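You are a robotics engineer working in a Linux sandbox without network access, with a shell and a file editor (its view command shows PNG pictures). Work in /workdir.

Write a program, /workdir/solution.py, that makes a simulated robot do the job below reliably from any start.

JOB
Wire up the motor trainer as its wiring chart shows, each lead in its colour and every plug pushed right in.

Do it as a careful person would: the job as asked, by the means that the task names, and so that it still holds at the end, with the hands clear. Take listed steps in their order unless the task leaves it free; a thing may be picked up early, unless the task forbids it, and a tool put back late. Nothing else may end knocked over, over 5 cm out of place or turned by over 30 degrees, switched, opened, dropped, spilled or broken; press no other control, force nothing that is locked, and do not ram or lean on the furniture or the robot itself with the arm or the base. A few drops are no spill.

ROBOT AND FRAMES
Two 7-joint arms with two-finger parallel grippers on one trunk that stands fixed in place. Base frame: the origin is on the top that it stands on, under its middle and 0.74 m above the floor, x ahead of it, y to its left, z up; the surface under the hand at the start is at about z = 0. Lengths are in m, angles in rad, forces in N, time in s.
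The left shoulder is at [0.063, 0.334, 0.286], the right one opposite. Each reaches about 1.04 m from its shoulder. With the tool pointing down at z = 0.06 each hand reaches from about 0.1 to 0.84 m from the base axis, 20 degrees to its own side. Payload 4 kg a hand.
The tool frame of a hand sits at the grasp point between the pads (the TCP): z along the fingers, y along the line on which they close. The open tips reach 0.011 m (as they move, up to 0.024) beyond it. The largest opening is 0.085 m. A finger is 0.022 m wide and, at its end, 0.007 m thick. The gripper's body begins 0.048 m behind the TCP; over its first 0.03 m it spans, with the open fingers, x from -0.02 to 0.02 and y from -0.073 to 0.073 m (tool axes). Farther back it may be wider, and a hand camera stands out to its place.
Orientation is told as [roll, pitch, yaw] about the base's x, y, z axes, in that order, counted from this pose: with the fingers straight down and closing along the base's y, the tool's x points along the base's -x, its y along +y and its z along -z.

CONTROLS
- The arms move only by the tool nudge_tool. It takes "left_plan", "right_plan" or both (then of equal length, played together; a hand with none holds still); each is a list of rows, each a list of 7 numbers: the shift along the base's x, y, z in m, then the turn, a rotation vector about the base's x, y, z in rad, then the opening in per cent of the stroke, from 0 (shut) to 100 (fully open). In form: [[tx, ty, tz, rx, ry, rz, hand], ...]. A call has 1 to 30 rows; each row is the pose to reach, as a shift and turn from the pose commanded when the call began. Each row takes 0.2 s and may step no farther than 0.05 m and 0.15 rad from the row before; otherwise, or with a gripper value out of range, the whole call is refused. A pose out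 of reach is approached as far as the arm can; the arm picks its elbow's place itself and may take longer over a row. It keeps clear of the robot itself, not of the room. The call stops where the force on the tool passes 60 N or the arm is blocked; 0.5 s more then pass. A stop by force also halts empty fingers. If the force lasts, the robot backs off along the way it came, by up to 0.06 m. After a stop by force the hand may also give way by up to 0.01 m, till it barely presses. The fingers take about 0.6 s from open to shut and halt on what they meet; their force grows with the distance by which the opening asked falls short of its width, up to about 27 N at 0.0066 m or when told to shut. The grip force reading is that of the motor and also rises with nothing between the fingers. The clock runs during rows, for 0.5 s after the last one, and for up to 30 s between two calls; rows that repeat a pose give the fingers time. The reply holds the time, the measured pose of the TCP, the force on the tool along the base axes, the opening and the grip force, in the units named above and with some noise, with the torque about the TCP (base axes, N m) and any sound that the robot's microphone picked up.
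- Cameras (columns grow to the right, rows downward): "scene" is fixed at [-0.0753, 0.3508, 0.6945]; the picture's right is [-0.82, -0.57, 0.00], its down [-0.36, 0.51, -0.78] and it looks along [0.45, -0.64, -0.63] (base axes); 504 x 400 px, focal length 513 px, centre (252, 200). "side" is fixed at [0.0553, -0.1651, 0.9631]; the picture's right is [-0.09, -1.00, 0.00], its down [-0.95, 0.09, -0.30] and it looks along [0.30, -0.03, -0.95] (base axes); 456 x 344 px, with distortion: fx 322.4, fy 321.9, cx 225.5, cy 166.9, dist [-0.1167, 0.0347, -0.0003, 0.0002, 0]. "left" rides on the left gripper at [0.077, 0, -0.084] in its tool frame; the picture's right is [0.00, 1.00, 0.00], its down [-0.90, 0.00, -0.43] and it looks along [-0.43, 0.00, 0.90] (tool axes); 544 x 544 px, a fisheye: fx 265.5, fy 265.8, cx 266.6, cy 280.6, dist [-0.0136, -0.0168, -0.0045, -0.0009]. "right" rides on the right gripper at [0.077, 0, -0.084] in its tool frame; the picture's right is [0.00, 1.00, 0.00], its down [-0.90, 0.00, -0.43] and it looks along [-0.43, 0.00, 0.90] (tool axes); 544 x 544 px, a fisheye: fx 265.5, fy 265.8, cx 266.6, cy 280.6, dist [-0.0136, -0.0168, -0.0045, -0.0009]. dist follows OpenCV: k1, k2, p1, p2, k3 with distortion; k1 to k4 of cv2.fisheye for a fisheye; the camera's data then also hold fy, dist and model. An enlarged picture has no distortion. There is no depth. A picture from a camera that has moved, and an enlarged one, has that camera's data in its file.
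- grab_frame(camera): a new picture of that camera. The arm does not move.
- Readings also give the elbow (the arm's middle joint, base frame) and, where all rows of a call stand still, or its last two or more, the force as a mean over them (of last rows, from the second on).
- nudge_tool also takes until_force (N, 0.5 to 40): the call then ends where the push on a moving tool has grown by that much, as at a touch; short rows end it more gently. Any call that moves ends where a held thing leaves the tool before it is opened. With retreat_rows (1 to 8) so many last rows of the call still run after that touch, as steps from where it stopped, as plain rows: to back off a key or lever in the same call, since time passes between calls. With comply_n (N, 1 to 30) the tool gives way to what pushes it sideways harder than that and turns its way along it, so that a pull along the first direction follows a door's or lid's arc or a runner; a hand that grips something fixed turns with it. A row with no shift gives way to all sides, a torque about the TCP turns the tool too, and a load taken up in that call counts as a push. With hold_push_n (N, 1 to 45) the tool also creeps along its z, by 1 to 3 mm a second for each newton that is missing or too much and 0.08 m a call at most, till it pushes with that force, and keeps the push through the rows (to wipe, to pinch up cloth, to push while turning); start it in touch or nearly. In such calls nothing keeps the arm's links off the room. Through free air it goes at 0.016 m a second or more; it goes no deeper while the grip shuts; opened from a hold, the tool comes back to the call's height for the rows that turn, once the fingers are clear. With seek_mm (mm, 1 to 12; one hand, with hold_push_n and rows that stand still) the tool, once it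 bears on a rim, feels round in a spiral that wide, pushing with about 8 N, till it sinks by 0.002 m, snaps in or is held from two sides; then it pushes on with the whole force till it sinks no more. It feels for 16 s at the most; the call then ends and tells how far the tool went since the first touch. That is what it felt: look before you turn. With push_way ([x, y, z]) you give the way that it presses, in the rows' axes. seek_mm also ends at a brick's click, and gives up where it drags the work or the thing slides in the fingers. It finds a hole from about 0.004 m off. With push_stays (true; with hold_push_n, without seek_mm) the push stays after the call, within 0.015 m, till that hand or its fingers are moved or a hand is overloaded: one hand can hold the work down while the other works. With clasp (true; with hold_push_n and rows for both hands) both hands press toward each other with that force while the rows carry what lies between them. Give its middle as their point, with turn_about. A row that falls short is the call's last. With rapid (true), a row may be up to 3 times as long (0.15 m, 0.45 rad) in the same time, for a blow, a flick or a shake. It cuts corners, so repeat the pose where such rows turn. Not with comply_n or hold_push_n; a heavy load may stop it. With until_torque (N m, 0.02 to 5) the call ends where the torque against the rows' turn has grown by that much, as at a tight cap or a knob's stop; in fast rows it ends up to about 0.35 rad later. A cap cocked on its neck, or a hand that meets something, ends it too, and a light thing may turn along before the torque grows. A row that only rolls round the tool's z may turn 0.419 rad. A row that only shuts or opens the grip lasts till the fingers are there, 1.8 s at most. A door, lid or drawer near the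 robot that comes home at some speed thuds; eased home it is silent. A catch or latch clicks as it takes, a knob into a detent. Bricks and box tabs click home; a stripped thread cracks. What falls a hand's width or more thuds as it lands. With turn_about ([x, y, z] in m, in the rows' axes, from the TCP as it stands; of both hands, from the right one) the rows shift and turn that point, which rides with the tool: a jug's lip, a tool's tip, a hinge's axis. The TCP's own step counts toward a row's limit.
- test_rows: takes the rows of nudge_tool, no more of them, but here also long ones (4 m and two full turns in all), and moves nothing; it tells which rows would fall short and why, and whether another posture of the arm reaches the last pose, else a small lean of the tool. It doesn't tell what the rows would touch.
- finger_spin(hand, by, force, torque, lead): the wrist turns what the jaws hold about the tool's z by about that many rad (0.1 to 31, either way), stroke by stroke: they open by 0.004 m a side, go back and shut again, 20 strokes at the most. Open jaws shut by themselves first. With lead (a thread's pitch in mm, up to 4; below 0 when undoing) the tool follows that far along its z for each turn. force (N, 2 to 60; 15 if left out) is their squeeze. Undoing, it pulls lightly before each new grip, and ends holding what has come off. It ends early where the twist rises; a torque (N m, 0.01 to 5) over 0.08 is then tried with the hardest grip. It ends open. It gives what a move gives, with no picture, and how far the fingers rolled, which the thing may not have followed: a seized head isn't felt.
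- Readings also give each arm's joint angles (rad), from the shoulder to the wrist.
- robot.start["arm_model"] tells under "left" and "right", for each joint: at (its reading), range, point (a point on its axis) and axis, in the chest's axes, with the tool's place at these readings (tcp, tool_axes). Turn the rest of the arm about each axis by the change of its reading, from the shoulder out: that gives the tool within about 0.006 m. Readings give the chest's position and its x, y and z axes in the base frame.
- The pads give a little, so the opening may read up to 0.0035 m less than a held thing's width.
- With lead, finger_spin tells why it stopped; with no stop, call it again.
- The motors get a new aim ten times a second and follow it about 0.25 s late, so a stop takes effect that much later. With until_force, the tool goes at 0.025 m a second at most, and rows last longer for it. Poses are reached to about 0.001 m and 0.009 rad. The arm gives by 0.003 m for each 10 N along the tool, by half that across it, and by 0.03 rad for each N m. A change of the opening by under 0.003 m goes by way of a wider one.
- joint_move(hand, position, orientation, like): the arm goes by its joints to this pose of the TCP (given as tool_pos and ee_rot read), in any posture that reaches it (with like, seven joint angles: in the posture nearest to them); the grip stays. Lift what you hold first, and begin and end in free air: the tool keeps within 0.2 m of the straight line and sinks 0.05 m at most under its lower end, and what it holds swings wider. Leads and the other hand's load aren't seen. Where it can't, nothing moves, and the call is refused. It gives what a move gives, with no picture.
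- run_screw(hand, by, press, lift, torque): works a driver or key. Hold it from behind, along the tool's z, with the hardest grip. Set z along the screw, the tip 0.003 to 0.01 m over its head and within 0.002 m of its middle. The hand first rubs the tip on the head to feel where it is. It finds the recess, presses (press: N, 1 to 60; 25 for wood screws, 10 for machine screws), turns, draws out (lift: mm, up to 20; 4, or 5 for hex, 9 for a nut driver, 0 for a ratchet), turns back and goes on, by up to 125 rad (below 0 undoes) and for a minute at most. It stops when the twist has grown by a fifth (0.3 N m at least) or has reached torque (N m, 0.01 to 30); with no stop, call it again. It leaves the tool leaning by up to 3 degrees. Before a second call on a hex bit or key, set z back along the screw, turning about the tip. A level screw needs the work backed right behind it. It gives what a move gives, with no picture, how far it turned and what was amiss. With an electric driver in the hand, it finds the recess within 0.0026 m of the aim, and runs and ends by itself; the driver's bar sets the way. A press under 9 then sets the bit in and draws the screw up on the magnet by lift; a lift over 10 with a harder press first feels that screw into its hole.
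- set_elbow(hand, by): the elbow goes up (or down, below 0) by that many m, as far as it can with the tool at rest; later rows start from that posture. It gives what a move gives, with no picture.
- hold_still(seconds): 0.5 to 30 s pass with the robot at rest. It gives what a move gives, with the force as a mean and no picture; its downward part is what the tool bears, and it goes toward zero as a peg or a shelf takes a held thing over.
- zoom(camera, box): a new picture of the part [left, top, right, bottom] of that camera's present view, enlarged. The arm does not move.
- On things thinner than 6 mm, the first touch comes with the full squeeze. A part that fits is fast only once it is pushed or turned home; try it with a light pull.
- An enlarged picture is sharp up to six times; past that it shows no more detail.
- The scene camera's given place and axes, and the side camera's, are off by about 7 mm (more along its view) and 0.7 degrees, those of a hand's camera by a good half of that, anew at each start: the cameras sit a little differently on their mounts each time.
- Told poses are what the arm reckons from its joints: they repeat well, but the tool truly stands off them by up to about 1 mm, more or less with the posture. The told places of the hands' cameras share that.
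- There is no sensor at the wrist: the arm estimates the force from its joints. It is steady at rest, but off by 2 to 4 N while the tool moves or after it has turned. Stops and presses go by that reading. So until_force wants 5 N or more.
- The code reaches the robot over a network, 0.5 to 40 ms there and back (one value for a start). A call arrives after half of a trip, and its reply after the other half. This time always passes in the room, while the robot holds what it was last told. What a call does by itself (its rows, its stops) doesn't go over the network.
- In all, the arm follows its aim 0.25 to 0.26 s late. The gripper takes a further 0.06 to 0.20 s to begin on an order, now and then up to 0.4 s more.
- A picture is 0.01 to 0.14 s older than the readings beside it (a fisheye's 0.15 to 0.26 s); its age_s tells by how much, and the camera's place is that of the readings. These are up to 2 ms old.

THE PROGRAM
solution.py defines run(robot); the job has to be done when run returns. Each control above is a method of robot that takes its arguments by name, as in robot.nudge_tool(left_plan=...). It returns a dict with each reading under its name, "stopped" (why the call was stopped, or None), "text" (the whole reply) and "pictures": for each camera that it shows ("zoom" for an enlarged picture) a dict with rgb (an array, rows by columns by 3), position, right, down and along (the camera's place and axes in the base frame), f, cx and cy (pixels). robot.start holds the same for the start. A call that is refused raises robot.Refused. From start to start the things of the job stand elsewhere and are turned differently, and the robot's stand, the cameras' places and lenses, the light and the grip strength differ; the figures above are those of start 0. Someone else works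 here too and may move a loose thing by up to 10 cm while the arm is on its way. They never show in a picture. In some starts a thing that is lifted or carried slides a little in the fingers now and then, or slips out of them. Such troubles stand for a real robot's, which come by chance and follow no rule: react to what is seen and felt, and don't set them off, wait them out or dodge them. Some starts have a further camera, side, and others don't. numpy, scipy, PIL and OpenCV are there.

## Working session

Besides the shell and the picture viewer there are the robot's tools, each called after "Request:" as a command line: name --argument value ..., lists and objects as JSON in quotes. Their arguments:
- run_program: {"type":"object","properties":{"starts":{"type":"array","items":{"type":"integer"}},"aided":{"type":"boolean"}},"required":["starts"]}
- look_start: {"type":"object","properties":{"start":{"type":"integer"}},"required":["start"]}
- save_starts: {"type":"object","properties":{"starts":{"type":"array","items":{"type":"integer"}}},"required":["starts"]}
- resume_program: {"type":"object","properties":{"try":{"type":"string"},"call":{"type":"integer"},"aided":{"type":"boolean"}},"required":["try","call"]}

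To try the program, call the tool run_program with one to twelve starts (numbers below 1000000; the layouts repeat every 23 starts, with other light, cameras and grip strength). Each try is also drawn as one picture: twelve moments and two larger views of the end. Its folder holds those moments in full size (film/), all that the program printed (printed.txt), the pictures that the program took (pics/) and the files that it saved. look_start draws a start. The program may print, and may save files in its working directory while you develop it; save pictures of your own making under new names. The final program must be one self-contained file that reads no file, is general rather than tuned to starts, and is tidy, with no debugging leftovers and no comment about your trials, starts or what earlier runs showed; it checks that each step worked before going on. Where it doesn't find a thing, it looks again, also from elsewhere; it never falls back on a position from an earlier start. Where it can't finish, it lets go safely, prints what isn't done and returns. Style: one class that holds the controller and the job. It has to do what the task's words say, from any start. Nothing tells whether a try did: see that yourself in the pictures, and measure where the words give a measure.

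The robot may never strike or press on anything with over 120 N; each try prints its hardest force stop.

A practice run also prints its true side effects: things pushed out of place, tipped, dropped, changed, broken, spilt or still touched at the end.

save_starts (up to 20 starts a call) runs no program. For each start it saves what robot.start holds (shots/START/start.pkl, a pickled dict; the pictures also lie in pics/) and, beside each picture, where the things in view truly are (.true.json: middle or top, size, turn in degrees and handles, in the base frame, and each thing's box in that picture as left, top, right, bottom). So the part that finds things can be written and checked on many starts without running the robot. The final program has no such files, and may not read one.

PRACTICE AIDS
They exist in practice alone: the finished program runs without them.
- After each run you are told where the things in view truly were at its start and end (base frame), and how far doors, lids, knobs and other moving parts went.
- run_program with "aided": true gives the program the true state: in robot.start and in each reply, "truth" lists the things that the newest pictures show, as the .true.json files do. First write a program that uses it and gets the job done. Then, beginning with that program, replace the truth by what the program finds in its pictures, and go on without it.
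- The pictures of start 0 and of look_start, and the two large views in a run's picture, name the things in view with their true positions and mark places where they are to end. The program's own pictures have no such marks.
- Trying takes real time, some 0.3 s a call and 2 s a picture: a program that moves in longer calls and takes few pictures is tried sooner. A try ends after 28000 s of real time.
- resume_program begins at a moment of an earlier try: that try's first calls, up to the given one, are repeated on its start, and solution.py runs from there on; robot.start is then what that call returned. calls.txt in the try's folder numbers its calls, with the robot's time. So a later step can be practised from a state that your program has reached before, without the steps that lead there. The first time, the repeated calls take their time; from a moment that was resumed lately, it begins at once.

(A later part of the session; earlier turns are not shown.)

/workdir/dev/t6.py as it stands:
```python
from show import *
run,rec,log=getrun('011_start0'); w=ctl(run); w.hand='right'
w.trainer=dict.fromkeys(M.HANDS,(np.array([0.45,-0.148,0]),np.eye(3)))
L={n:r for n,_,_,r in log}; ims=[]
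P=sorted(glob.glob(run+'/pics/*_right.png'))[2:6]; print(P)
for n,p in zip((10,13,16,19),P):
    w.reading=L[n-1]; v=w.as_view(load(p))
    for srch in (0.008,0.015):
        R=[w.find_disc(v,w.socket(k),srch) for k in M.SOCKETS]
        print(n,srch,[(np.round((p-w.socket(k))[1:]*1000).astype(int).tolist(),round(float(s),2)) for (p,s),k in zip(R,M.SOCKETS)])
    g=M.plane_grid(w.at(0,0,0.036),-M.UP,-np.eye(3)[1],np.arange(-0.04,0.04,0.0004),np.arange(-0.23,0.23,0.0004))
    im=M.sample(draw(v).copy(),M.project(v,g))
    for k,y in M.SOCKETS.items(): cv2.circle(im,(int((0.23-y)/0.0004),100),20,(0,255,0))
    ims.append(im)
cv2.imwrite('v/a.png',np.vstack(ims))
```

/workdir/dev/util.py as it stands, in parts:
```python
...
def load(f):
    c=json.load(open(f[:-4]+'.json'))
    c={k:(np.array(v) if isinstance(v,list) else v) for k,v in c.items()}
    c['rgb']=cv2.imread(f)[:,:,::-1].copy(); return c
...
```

View /workdir/v/a.png

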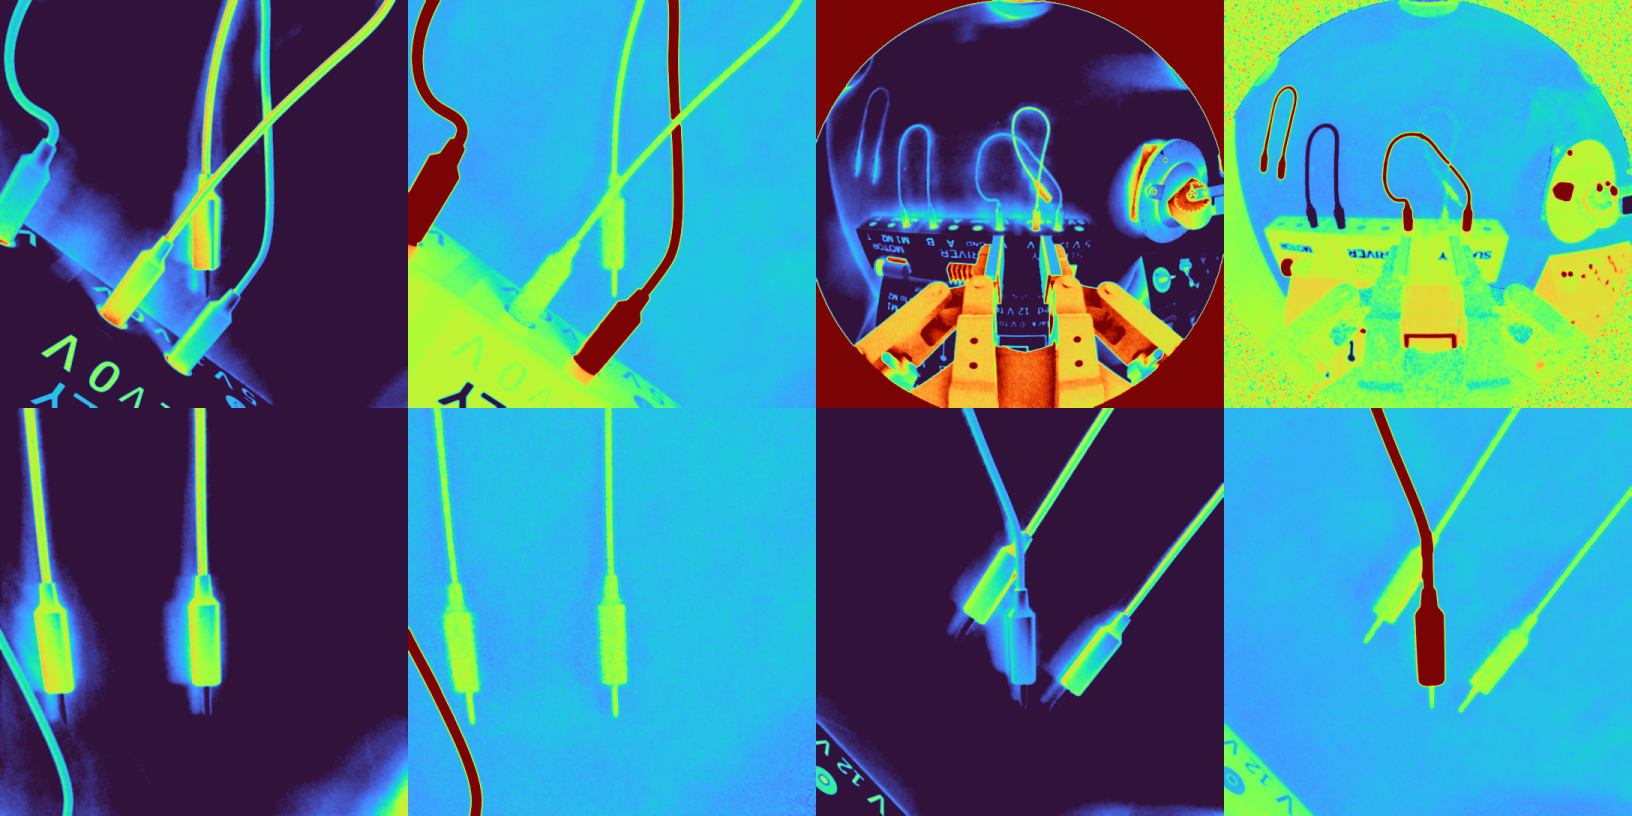

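```bash
cd /workdir && ls runs/011_start0/pics | grep png | head -12; head -8 runs/011_start0/calls.txt | cut -c1-150; python3 - <<'E'
s=open('dev/t6.py').read()
s=s.replace("for n in (11,14,17,20):","P=sorted(glob.glob(run+'/pics/*_right.png'))[2:6]; print(P)\nfor n,p in zip((10,13,16,19),P):").replace("load(f'{run}/pics/{n:03d}_right.png')","load(p)")
open('dev/t6.py','w').write(s)
E
rm -f v/a.png; python3 dev/t6.py
```

```text
000_left.png
000_right.png
000_scene.png
000_side.png
001_right.png
006_left.png
013_right.png
016_right.png
020_right.png
024_right.png
026_right.png
032_left.png
1 0.1 s grab_frame
2 2.3 s joint_move
3 5.5 s joint_move
4 6.4 s nudge_tool
5 6.4 s grab_frame
6 7.6 s nudge_tool
7 11.1 s joint_move
8 15.9 s joint_move
['runs/011_start0/pics/013_right.png', 'runs/011_start0/pics/016_right.png', 'runs/011_start0/pics/020_right.png', 'runs/011_start0/pics/024_right.png']
10 0.008 [([-8, 3], 0.06), ([8, 2], 0.17), ([9, 2], 0.17), ([3, 2], 0.02), ([5, 2], 0.0), ([-6, 2], 0.0), ([-7, 2], 0.0), ([3, 2], 0.0), ([7, 0], 0.0), ([-3, 0], 0.0)]
10 0.015 [([15, -15], 0.83), ([15, -15], 1.0), ([12, -15], 0.94), ([9, -15], 0.92), ([7, -16], 0.94), ([5, -16], 0.94), ([3, -16], 0.9), ([-1, -16], 0.88), ([-3, -16], 0.71), ([-6, -16], 0.67)]
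13 0.008 [([10, -8], 0.27), ([10, -9], 0.44), ([9, -8], 1.0), ([7, -9], 1.0), ([5, -9], 1.0), ([3, -9], 0.98), ([1, -9], 0.94), ([-2, -9], 0.96), ([-4, -9], 1.0), ([-8, -9], 0.85)]
13 0.015 [([13, -9], 1.0), ([11, -9], 1.0), ([10, -9], 1.0), ([7, -9], 1.0), ([5, -9], 1.0), ([3, -10], 0.98), ([1, -10], 0.98), ([-2, -10], 1.0), ([-5, -10], 1.0), ([-8, -10], 1.0)]
16 0.008 [([-5, 0], 0.0), ([8, -8], 0.0), ([6, 8], 0.0), ([2, 2], 0.0), ([8, -9], 0.5), ([8, -9], 0.54), ([6, -9], 0.6), ([3, -9], 0.65), ([1, -10], 0.62), ([-2, -10], 0.56)]
16 0.015 [([-15, -15], 0.0), ([8, -15], 0.0), ([14, -9], 0.0), ([2, 2], 0.0), ([10, -10], 1.0), ([8, -11], 1.0), ([6, -11], 1.0), ([3, -11], 1.0), ([1, -11], 1.0), ([-2, -11], 1.0)]
19 0.008 [([1, 7], 0.0), ([-6, 7], 0.02), ([-8, 6], 0.08), ([10, -10], 0.23), ([9, -10], 0.29), ([6, -10], 0.29), ([3, -10], 0.29), ([-1, -10], 0.25), ([-5, -10], 0.21), ([-8, 8], 0.0)]
19 0.015 [([-16, -12], 0.62), ([16, -11], 0.65), ([15, -12], 1.0), ([12, -12], 1.0), ([9, -12], 1.0), ([6, -13], 1.0), ([4, -13], 1.0), ([-1, -13], 1.0), ([-4, -14], 1.0), ([-7, -15], 0.5)]
```

```bash
cd /workdir && ls && ls runs && wc -l dev/main.py dev/wrap.py && sed -n 1,420p dev/main.py
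```

```text
__pycache__
dev
mont.py
pics
runs
shots
solution.py
start0
v
003_start4
004_start0
005_start0
006_start0
006_start4
007_start0
008_start0
010_start1
011_start0
011_start1
 1163 dev/main.py
   81 dev/wrap.py
 1244 total
"""Wire up the motor trainer: four leads, eight banana plugs, one row of sockets.

The hand cameras find the trainer, and its socket row calibrates them.  Each plug
is then found by its colour, picked from above, measured between the fingers,
lined up with its socket and pushed until it snaps home.
"""
from collections import namedtuple

import cv2
import numpy as np
from scipy.ndimage import map_coordinates
from scipy.optimize import least_squares
from scipy.spatial.transform import Rotation

# What the wiring chart asks for.
WIRING = {"12V": "red", "V+": "red", "0V": "black", "GND": "black", "B": "blue", "M1": "blue", "A": "yellow", "M2": "yellow"}
COLOURS = ("red", "black", "blue", "yellow")

# The trainer's frame: origin on the bench under the middle of its front, x into it, y to its left.
SOCKETS = {"5V": 0.190, "12V": 0.155, "0V": 0.120, "V+": 0.065, "GND": 0.030,
           "A": -0.010, "B": -0.045, "M1": -0.100, "M2": -0.135, "T": -0.185}
SOCKET_HEIGHT = 0.036
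SOCKET_RADIUS = 0.008
KEEP_OUT = [((0.0, -0.22, 0.0), (0.10, 0.22, 0.06)),        # the trainer's case
            ((0.05, -0.20, 0.0), (0.10, 0.20, 0.105)),      # its motor and heat sink
            ((0.11, -0.40, 0.0), (0.40, 0.40, 0.10)),       # the chart that leans behind it
            ((0.15, -0.40, 0.0), (0.40, 0.40, 0.18)),
            ((0.19, -0.40, 0.0), (0.40, 0.40, 0.28)),
            ((-0.16, 0.29, 0.0), (0.02, 0.50, 0.06)),       # the training arm beside it
            ((-0.20, 0.33, 0.0), (-0.02, 0.50, 0.22))]
POST = [((-0.09, -0.055, 0.0), (0.09, 0.055, 0.12)), ((-0.03, -0.03, 0.0), (0.03, 0.03, 1.0))]   # base frame

# A plug's frame: origin in the middle of its body, x toward the pin, z up.
PLUG_TIP, PLUG_FRONT, PLUG_END, PLUG_HALF = 0.029, 0.015, -0.025, 0.006
PLUG_PARTS = {  # cross-sections: place along x, half width, exponent of the superellipse
    "body": [(0.015, 0.0049, 2.8), (0.014, 0.0058, 2.8), (-0.015, 0.0058, 2.8), (-0.018, 0.0033, 2.0)],
    "tail": [(-0.018, 0.0033, 2.0), (-0.025, 0.0028, 2.0)],
    "pin": [(0.015, 0.00165, 2.0), (0.027, 0.0017, 2.0), (0.029, 0.0008, 2.0)],
    "cable": [(-0.0245, 0.0021, 2.0), (-0.035, 0.0021, 2.0)]}

STROKE = 0.085
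FINGER_REACH = 0.024      # how far nearly shut fingertips stand beyond the tool point
FINGER_HALF_WIDTH = 0.011
FINGER_THICKNESS = 0.007
DOWN = np.diag([-1.0, 1.0, -1.0])
UP = np.array([0.0, 0.0, 1.0])
HANDS = ("left", "right")
REST_JOINTS = (0.1, -0.2, 0.0, 1.15, 0.0, 1.1)

READY_OPENING = 0.020
SAFE_HEIGHT = 0.14        # of the tool point, above all leads
CARRY_HEIGHT = 0.058      # of a held plug
STAND_OFF = 0.012         # of its pin from the socket, while both are measured
BODY_PLACES = (-0.004, -0.001, -0.007, -0.010, -0.013, -0.016, -0.019)   # where along a plug the fingers may hold it
TAIL_PLACES = (-0.031, -0.039)
MAP_REACH = 90            # a clutter map has 1 mm cells, so many of them to each side of the plug

Plug = namedtuple("Plug", "colour centre frame score")
Way = namedtuple("Way", "cost hand place lean flipped aside path")


def turn(vector):
    return cv2.Rodrigues(np.asarray(vector, float))[0]


def turn_between(start, end):
    return Rotation.from_matrix(end @ start.T).as_rotvec()


def heading_frame(yaw, pitch=0.0):
    """Axes with x along a heading; a positive pitch dips x."""
    return turn([0, 0, yaw]) @ turn([0, pitch, 0])


def yaw_of(frame):
    return np.arctan2(frame[1, 0], frame[0, 0])


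def wrap(angle):
    return (angle + np.pi) % (2 * np.pi) - np.pi


def box_corners(low, high):
    return np.array([[x, y, z] for x in (low[0], high[0]) for y in (low[1], high[1]) for z in (low[2], high[2])])


def project(view, points):
    """Pixels of points in the base frame."""
    x, y, z = np.moveaxis((np.asarray(points) - view["position"]) @ view["axes"], -1, 0)
    if view["dist"] is None:
        scale = 1 / np.maximum(z, 1e-6)
    else:
        radius = np.maximum(np.hypot(x, y), 1e-9)
        angle = np.minimum(np.arctan2(radius, z), 1.4)
        scale = angle * np.polyval([*view["dist"][::-1], 1], angle ** 2) / radius
    return np.stack([view["cx"] + view["f"] * scale * x, view["cy"] + view["fy"] * scale * y], -1)


def sample(image, pixels):
    """An image's values at a two-dimensional array of pixels."""
    pixels = pixels.astype(np.float32)
    return cv2.remap(image, pixels[..., 0], pixels[..., 1], cv2.INTER_LINEAR)


def plane_grid(origin, row_axis, column_axis, rows, columns):
    return origin + rows[:, None, None] * row_axis + columns[None, :, None] * column_axis


def hull_mask(shape, pixels):
    mask = np.zeros(shape[:2], np.uint8)
    cv2.fillConvexPoly(mask, cv2.convexHull(np.round(np.clip(pixels, -9999, 9999)).astype(np.int32)), 1)
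    return mask


def disc(size):
    return cv2.getStructuringElement(cv2.MORPH_ELLIPSE, (size, size))


def colour_map(tone, colour):
    """How much each pixel looks like a lead of that colour: about 0 on the bench, about 1 on the lead.

    tone: the logarithm of a picture's colours over the bench's colour.
    """
    red, green, blue = np.moveaxis(tone, -1, 0)
    if colour == "red":
        value = (red - green - 0.1) / 0.8
    elif colour == "yellow":
        value = (green - blue - 0.1 - 1.5 * np.maximum(red - green - 0.45, 0)) / 0.8
    elif colour == "blue":
        value = (blue - red - 0.1) / 0.5
    else:
        warmth = cv2.GaussianBlur(red - blue, (0, 0), 1.2)   # shadows keep the bench's blue, black doesn't
        value = np.clip((-tone.mean(-1) - 0.2) / 0.6, 0, 1.2) * np.clip(warmth / 0.1, 0, 1) * np.clip((0.65 - warmth) / 0.2, 0, 1)
    return np.clip(value, 0, 1.2).astype(np.float32)


def area_round(cells, first, last, half_width):
    """For each cell, the sum over a box that spans rows first to last and so many columns to each side."""
    reach = max(-first, last)
    box = np.zeros((2 * reach + 1, 2 * half_width + 1), np.float32)
    box[reach + first:reach + last + 1] = 1
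    return cv2.filter2D(cells, -1, box, borderType=cv2.BORDER_CONSTANT)


def plug_template(yaw, cell):
    """Weights that respond to a plug lying at that yaw in a map whose rows run along x."""
    reach = int(0.036 / cell)
    x, y = np.mgrid[-reach:reach + 1, -reach:reach + 1] * cell * 1000
    along, across = x * np.cos(yaw) + y * np.sin(yaw), np.abs(y * np.cos(yaw) - x * np.sin(yaw))
    weights = np.zeros(x.shape, np.float32)
    for first, last, inner, outer, weight in ((-14, 14, 0, 4.5, 1.0), (-30, -16, 0, 2, 0.3), (-14, 14, 9, 12, -0.5),
                                              (18, 32, 0, 6, -0.4), (-28, -20, 6, 9, -0.2)):
        zone = (along >= first) & (along <= last) & (across >= inner) & (across <= outer)
        weights += zone * (weight / zone.sum())
    return weights


def plug_vertices(part):
    angle = np.arange(24) * np.pi / 12
    rings = []
    for place, half, power in PLUG_PARTS[part]:
        radius = half / (np.abs(np.cos(angle)) ** power + np.abs(np.sin(angle)) ** power) ** (1 / power)
        rings.append(np.c_[np.full(24, place), radius * np.cos(angle), radius * np.sin(angle)])
    return np.vstack(rings)


def plug_outline(view, centre, frame):
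    """Points on a plug's silhouette (in its own frame), their outward normals in the picture, and which are metal."""
    vertices = {part: plug_vertices(part) for part in PLUG_PARTS}
    pixels = {part: project(view, centre + v @ frame.T).astype(np.float32) for part, v in vertices.items()}
    order = {part: cv2.convexHull(p, returnPoints=False).ravel() for part, p in pixels.items()}
    step = 0.0007 * view["f"] / np.linalg.norm(centre - view["position"])
    points, normals, metal = [], [], []
    for part, covers in (("body", ("tail",)), ("tail", ("body", "cable")), ("pin", ("body",))):
        ring = np.r_[order[part], order[part][0]]
        polygon, solid = pixels[part][ring], vertices[part][ring]
        edges = np.diff(polygon, axis=0)
        lengths = np.maximum(np.linalg.norm(edges, axis=1), 1e-6)
        ends = np.cumsum(lengths)
        for distance in np.arange(step / 2, ends[-1], step / 2 if part == "pin" else step):
            k = np.searchsorted(ends, distance)
            share = 1 - (ends[k] - distance) / lengths[k]
            pixel = polygon[k] + share * edges[k]
            normal = np.array([edges[k, 1], -edges[k, 0]]) / lengths[k]
            normal *= np.sign(normal @ (pixel - polygon.mean(0)))
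            outside = tuple(map(float, pixel + 0.4 * step * normal))
            if all(cv2.pointPolygonTest(pixels[c][order[c]], outside, False) < 0 for c in covers):
                points.append(solid[k] + share * (solid[k + 1] - solid[k]))
                normals.append(normal)
                metal.append(part == "pin")
    return np.array(points), np.array(normals), np.array(metal)


class Setback(Exception):
    """A step didn't work; the job looks again and goes on."""


class TrainerWiring:
    def __init__(self, robot):
        self.robot = robot
        self.reading = start = robot.start
        self.aim = {hand: self.pose(hand) for hand in HANDS}
        self.opening = dict.fromkeys(HANDS, STROKE)
        self.heard = ""
        chest, chest_axes = np.array(start["chest position"]), np.array(start["chest axes"])
        self.arm, self.lens, self.mount = {}, {}, {}
        for hand in HANDS:
            model, picture = start["arm_model"][hand], start["pictures"][hand]
            self.arm[hand] = {
                "at": np.array(model["at"]), "range": np.array(model["range"]),
                "points": chest + np.array(model["point"]) @ chest_axes, "axes": np.array(model["axis"]) @ chest_axes,
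                "tcp": chest + np.array(model["tcp"]) @ chest_axes, "tool": (np.array(model["tool_axes"]) @ chest_axes).T}
            position, tool = self.pose(hand)
            self.lens[hand] = picture
            self.mount[hand] = (tool.T @ (picture["position"] - position),
                                tool.T @ np.array([picture[k] for k in ("right", "down", "along")]).T)
        self.mount_error = {hand: np.zeros(6) for hand in HANDS}
        self.bench = {}              # the bench's colour in each camera
        self.trainer = {}            # the trainer's origin and axes as each arm measures them
        self.wall = -np.inf
        self.hand = "left"           # the arm at work; the other one is parked
        self.seated = set()
        self.in_doubt = False        # whether a plug may have left its socket
        self.loose = []              # the plugs last seen lying
        self.failures = []           # where a plug lay, and the hand and the place along it that were tried

    # ------------------------------------------------------------------ motion

    def pose(self, hand):
        tool = Rotation.from_euler("xyz", self.reading[hand + "_ee_rot"]).as_matrix() @ DOWN
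        return np.array(self.reading[hand + "_tool_pos"]), tool

    def joints(self, hand):
        return np.array(self.reading[hand + "_joint angles"])

    def take(self, reply):
        self.reading = reply
        sounds = " ".join(line for line in reply["text"].splitlines() if line.startswith("heard"))
        self.heard += sounds
        self.in_doubt |= "pop" in sounds

    @staticmethod
    def in_steps(pose, goals, length, angle):
        poses = []
        for position, tool in goals:
            shift, spin = position - pose[0], turn_between(pose[1], tool)
            count = int(np.ceil(max(np.linalg.norm(shift) / length, np.linalg.norm(spin) / angle, 1)))
            poses += [(pose[0] + shift * k / count, turn(spin * k / count) @ pose[1]) for k in range(1, count + 1)]
            pose = (position, tool)
        return poses

    def move(self, *goals, speed=0.15, opening=None, settle=0, **options):
        """Take the working hand through some poses; tell whether it got to the last one."""
        hand = self.hand
        if opening is not None:
            self.opening[hand] = opening
        poses = self.in_steps(self.aim[hand], goals or [self.aim[hand]], 0.2 * speed, 0.12)
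        poses += poses[-1:] * settle
        for first in range(0, len(poses), 24):
            origin, tool = self.aim[hand]
            part = poses[first:first + 24]
            rows = [[*map(float, p - origin), *map(float, turn_between(tool, t)), 100 * self.opening[hand] / STROKE]
                    for p, t in part]
            self.take(self.robot.nudge_tool(**{hand + "_plan": rows}, **options))
            if self.reading["stopped"] or "out of reach" in self.reading["text"]:
                self.aim[hand] = self.pose(hand)
                return False
            self.aim[hand] = part[-1]
        return True

    def must_move(self, *goals, **options):
        if not self.move(*goals, **options):
            raise Setback("the hand didn't get where it was sent")

    def shifted(self, shift):
        position, tool = self.aim[self.hand]
        return position + shift, tool

    def travel(self, pose, joints):
        """Go through free air to a pose, in a chosen posture."""
        hand = self.hand
        angles = Rotation.from_matrix(pose[1] @ DOWN).as_euler("xyz")
        try:
            self.take(self.robot.joint_move(hand=hand, position=pose[0].tolist(), orientation=angles.tolist(),
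                                            like=joints.tolist()))
        except self.robot.Refused as refusal:
            raise Setback(f"no way for the {hand} arm: {refusal}")
        if self.reading["stopped"] or np.linalg.norm(self.pose(hand)[0] - pose[0]) > 0.005:
            self.aim[hand] = self.pose(hand)
            raise Setback("the arm didn't get where it was sent")
        self.aim[hand] = pose

    def go_to(self, *poses):
        """Travel to the first pose in a posture from which the others can be reached as well."""
        cost, joints = self.best_posture(self.hand, poses)
        if joints is None:
            raise Setback("a pose is out of reach")
        self.travel(poses[0], joints)

    def go_to_view(self, eye):
        """Bring the hand's camera to a place above the bench; tell whether it could."""
        best = (np.inf, None, None)
        for extra, yaw, pitch in ((0.0, 0.0, 0.0), (0.15, 0.6, 0.0), (0.15, -0.6, 0.0), (0.3, 0.0, -0.25), (0.4, 1.2, 0.0)):
            tool = self.facing(yaw, pitch) @ DOWN
            pose = eye - tool @ self.mount[self.hand][0], tool
            if extra < best[0] and self.gap(pose, self.opening[self.hand]) > 0.01:
                cost, joints = self.best_posture(self.hand, [pose])
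                if cost + extra < best[0]:
                    best = cost + extra, pose, joints
        if best[1] is not None:
            self.travel(*best[1:])
            self.move(settle=1)
        return best[1] is not None

    def rise(self, height):
        if height > self.aim[self.hand][0][2]:
            self.move(self.shifted(UP * (height - self.aim[self.hand][0][2])))

    def park(self):
        """Fold the working arm up above its shoulder, out of the other one's way."""
        hand = self.hand
        self.rise(0.3)
        joints = np.r_[REST_JOINTS, np.copysign(2.7, self.joints(hand)[6])]
        self.travel(self.forward(hand, joints)[:2], joints)

    def use(self, hand):
        """Make this the working hand."""
        if hand != self.hand:
            self.park()
            self.hand = hand

    # -------------------------------------------------------------- kinematics

    def forward(self, hand, joints):
        """The tool's pose, and a point on each joint's axis with that axis."""
        arm = self.arm[hand]
        spin, shift, points, axes = np.eye(3), np.zeros(3), [], []
        for point, axis, angle in zip(arm["points"], arm["axes"], joints - arm["at"]):
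            points.append(spin @ point + shift)
            axes.append(spin @ axis)
            spin = spin @ turn(axis * angle)
            shift = points[-1] - spin @ point
        return spin @ arm["tcp"] + shift, spin @ arm["tool"], np.array(points), np.array(axes)

    def follow(self, hand, joints, pose, rounds=2):
        """Reach a nearby pose with the least joint motion, as the arm itself does."""
        for _ in range(rounds):
            position, tool, points, axes = self.forward(hand, joints)
            error = np.r_[pose[0] - position, cv2.Rodrigues(pose[1] @ tool.T)[0].ravel()]
            jacobian = np.r_[np.cross(axes, position - points).T, axes.T]
            joints = joints + jacobian.T @ np.linalg.solve(jacobian @ jacobian.T + 1e-4 * np.eye(6), error)
        return joints, jacobian, np.linalg.norm(error[:3])

    def postures(self, hand, pose):
        """Joint angles for a pose, with the elbow swung to various places."""
        joints = self.joints(hand)
        for step in self.in_steps(self.forward(hand, joints)[:2], [pose], 0.03, 0.2):
            joints = self.follow(hand, joints, step)[0]
        joints, jacobian, miss = self.follow(hand, joints, pose, 5)
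        if miss > 0.002:
            return []
        found, first_way = [joints], np.linalg.svd(jacobian)[2][-1]
        for way in (first_way, -first_way):
            swung = joints
            for _ in range(9):
                swung, jacobian, _ = self.follow(hand, swung + 0.3 * way, pose, 3)
                idle = np.linalg.svd(jacobian)[2][-1]
                way = idle * np.sign(idle @ way)
                found.append(swung)
        return [wrap(joints) for joints in found]

    def skeleton(self, hand, joints):
        position, _, points, _ = self.forward(hand, joints)
        corners = [points[1], points[3], points[5], position]
        return np.vstack([np.linspace(a, b, 6) for a, b in zip(corners, corners[1:])])

    def posture_cost(self, hand, joints, other_arm):
        """Zero for an easy posture, more near joint limits, singularities and obstacles; infinite if barred."""
        limits = self.arm[hand]["range"]
        margins = np.minimum(joints - limits[:, 0], limits[:, 1] - joints)
        body = self.skeleton(hand, joints)
        elbow, links = body[5], body[3:13]
        rooms = [(margins.min(), 0.04, 0.3), (joints[3], 0.3, 0.8), (abs(joints[5]), 0.1, 0.4),
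                 (abs(joints[1]), -0.3, 0.3), (elbow[2], 0.42, 0.6),
                 (np.hypot(links[:, 0], links[:, 1]).min(), 0.11, 0.16),
                 (elbow[1] - max(self.wall, self.arm["right"]["points"][1, 1] - 0.12), 0.09, 0.14),
                 (np.linalg.norm(body[:, None] - other_arm, axis=2).min(), 0.13, 0.2)]
        if any(room <= least for room, least, _ in rooms):
            return np.inf
        return sum(max((easy - room) / (easy - least), 0) ** 2 for room, least, easy in rooms)

    def path_cost(self, hand, joints, poses, other_arm, limit=np.inf):
        """The worst posture met while the tool goes through these poses."""
        worst = self.posture_cost(hand, joints, other_arm)
        for step in self.in_steps(poses[0], poses[1:], 0.05, 0.3):
            if worst >= limit:
                return np.inf
            joints, _, miss = self.follow(hand, joints, step)
            worst = max(worst, self.posture_cost(hand, joints, other_arm) if miss < 0.02 else np.inf)
        return worst

    def best_posture(self, hand, poses):
        """The cost and the joint angles of the best posture in which to begin a path."""
        now, best = self.joints(hand), (np.inf, None)
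        other_arm = self.skeleton(HANDS[hand == "left"], np.r_[REST_JOINTS, 0])
        for joints in self.postures(hand, poses[0]):
            swing = 0.08 * np.linalg.norm(joints - now)
            cost = swing + self.path_cost(hand, joints, poses, other_arm, best[0] - swing)
            if cost < best[0] and all(self.in_free_air(hand, between) for between in np.linspace(now, joints, 12)[1:-1]):
                best = cost, joints
        return best

    def in_free_air(self, hand, joints):
        position, tool, points, _ = self.forward(hand, joints)
        return (position[2] > 0.09 and points[3, 1] - self.wall > 0.085
                and self.gap((position, tool), self.opening[hand]) > 0.005)

    def is_clear(self, poses, opening):
        """Whether the hand stays off all that is fixed on its way through these poses."""
        return all(self.gap(pose, opening) > 0.0015 for pose in self.in_steps(poses[0], poses, 0.008, 0.2))
```

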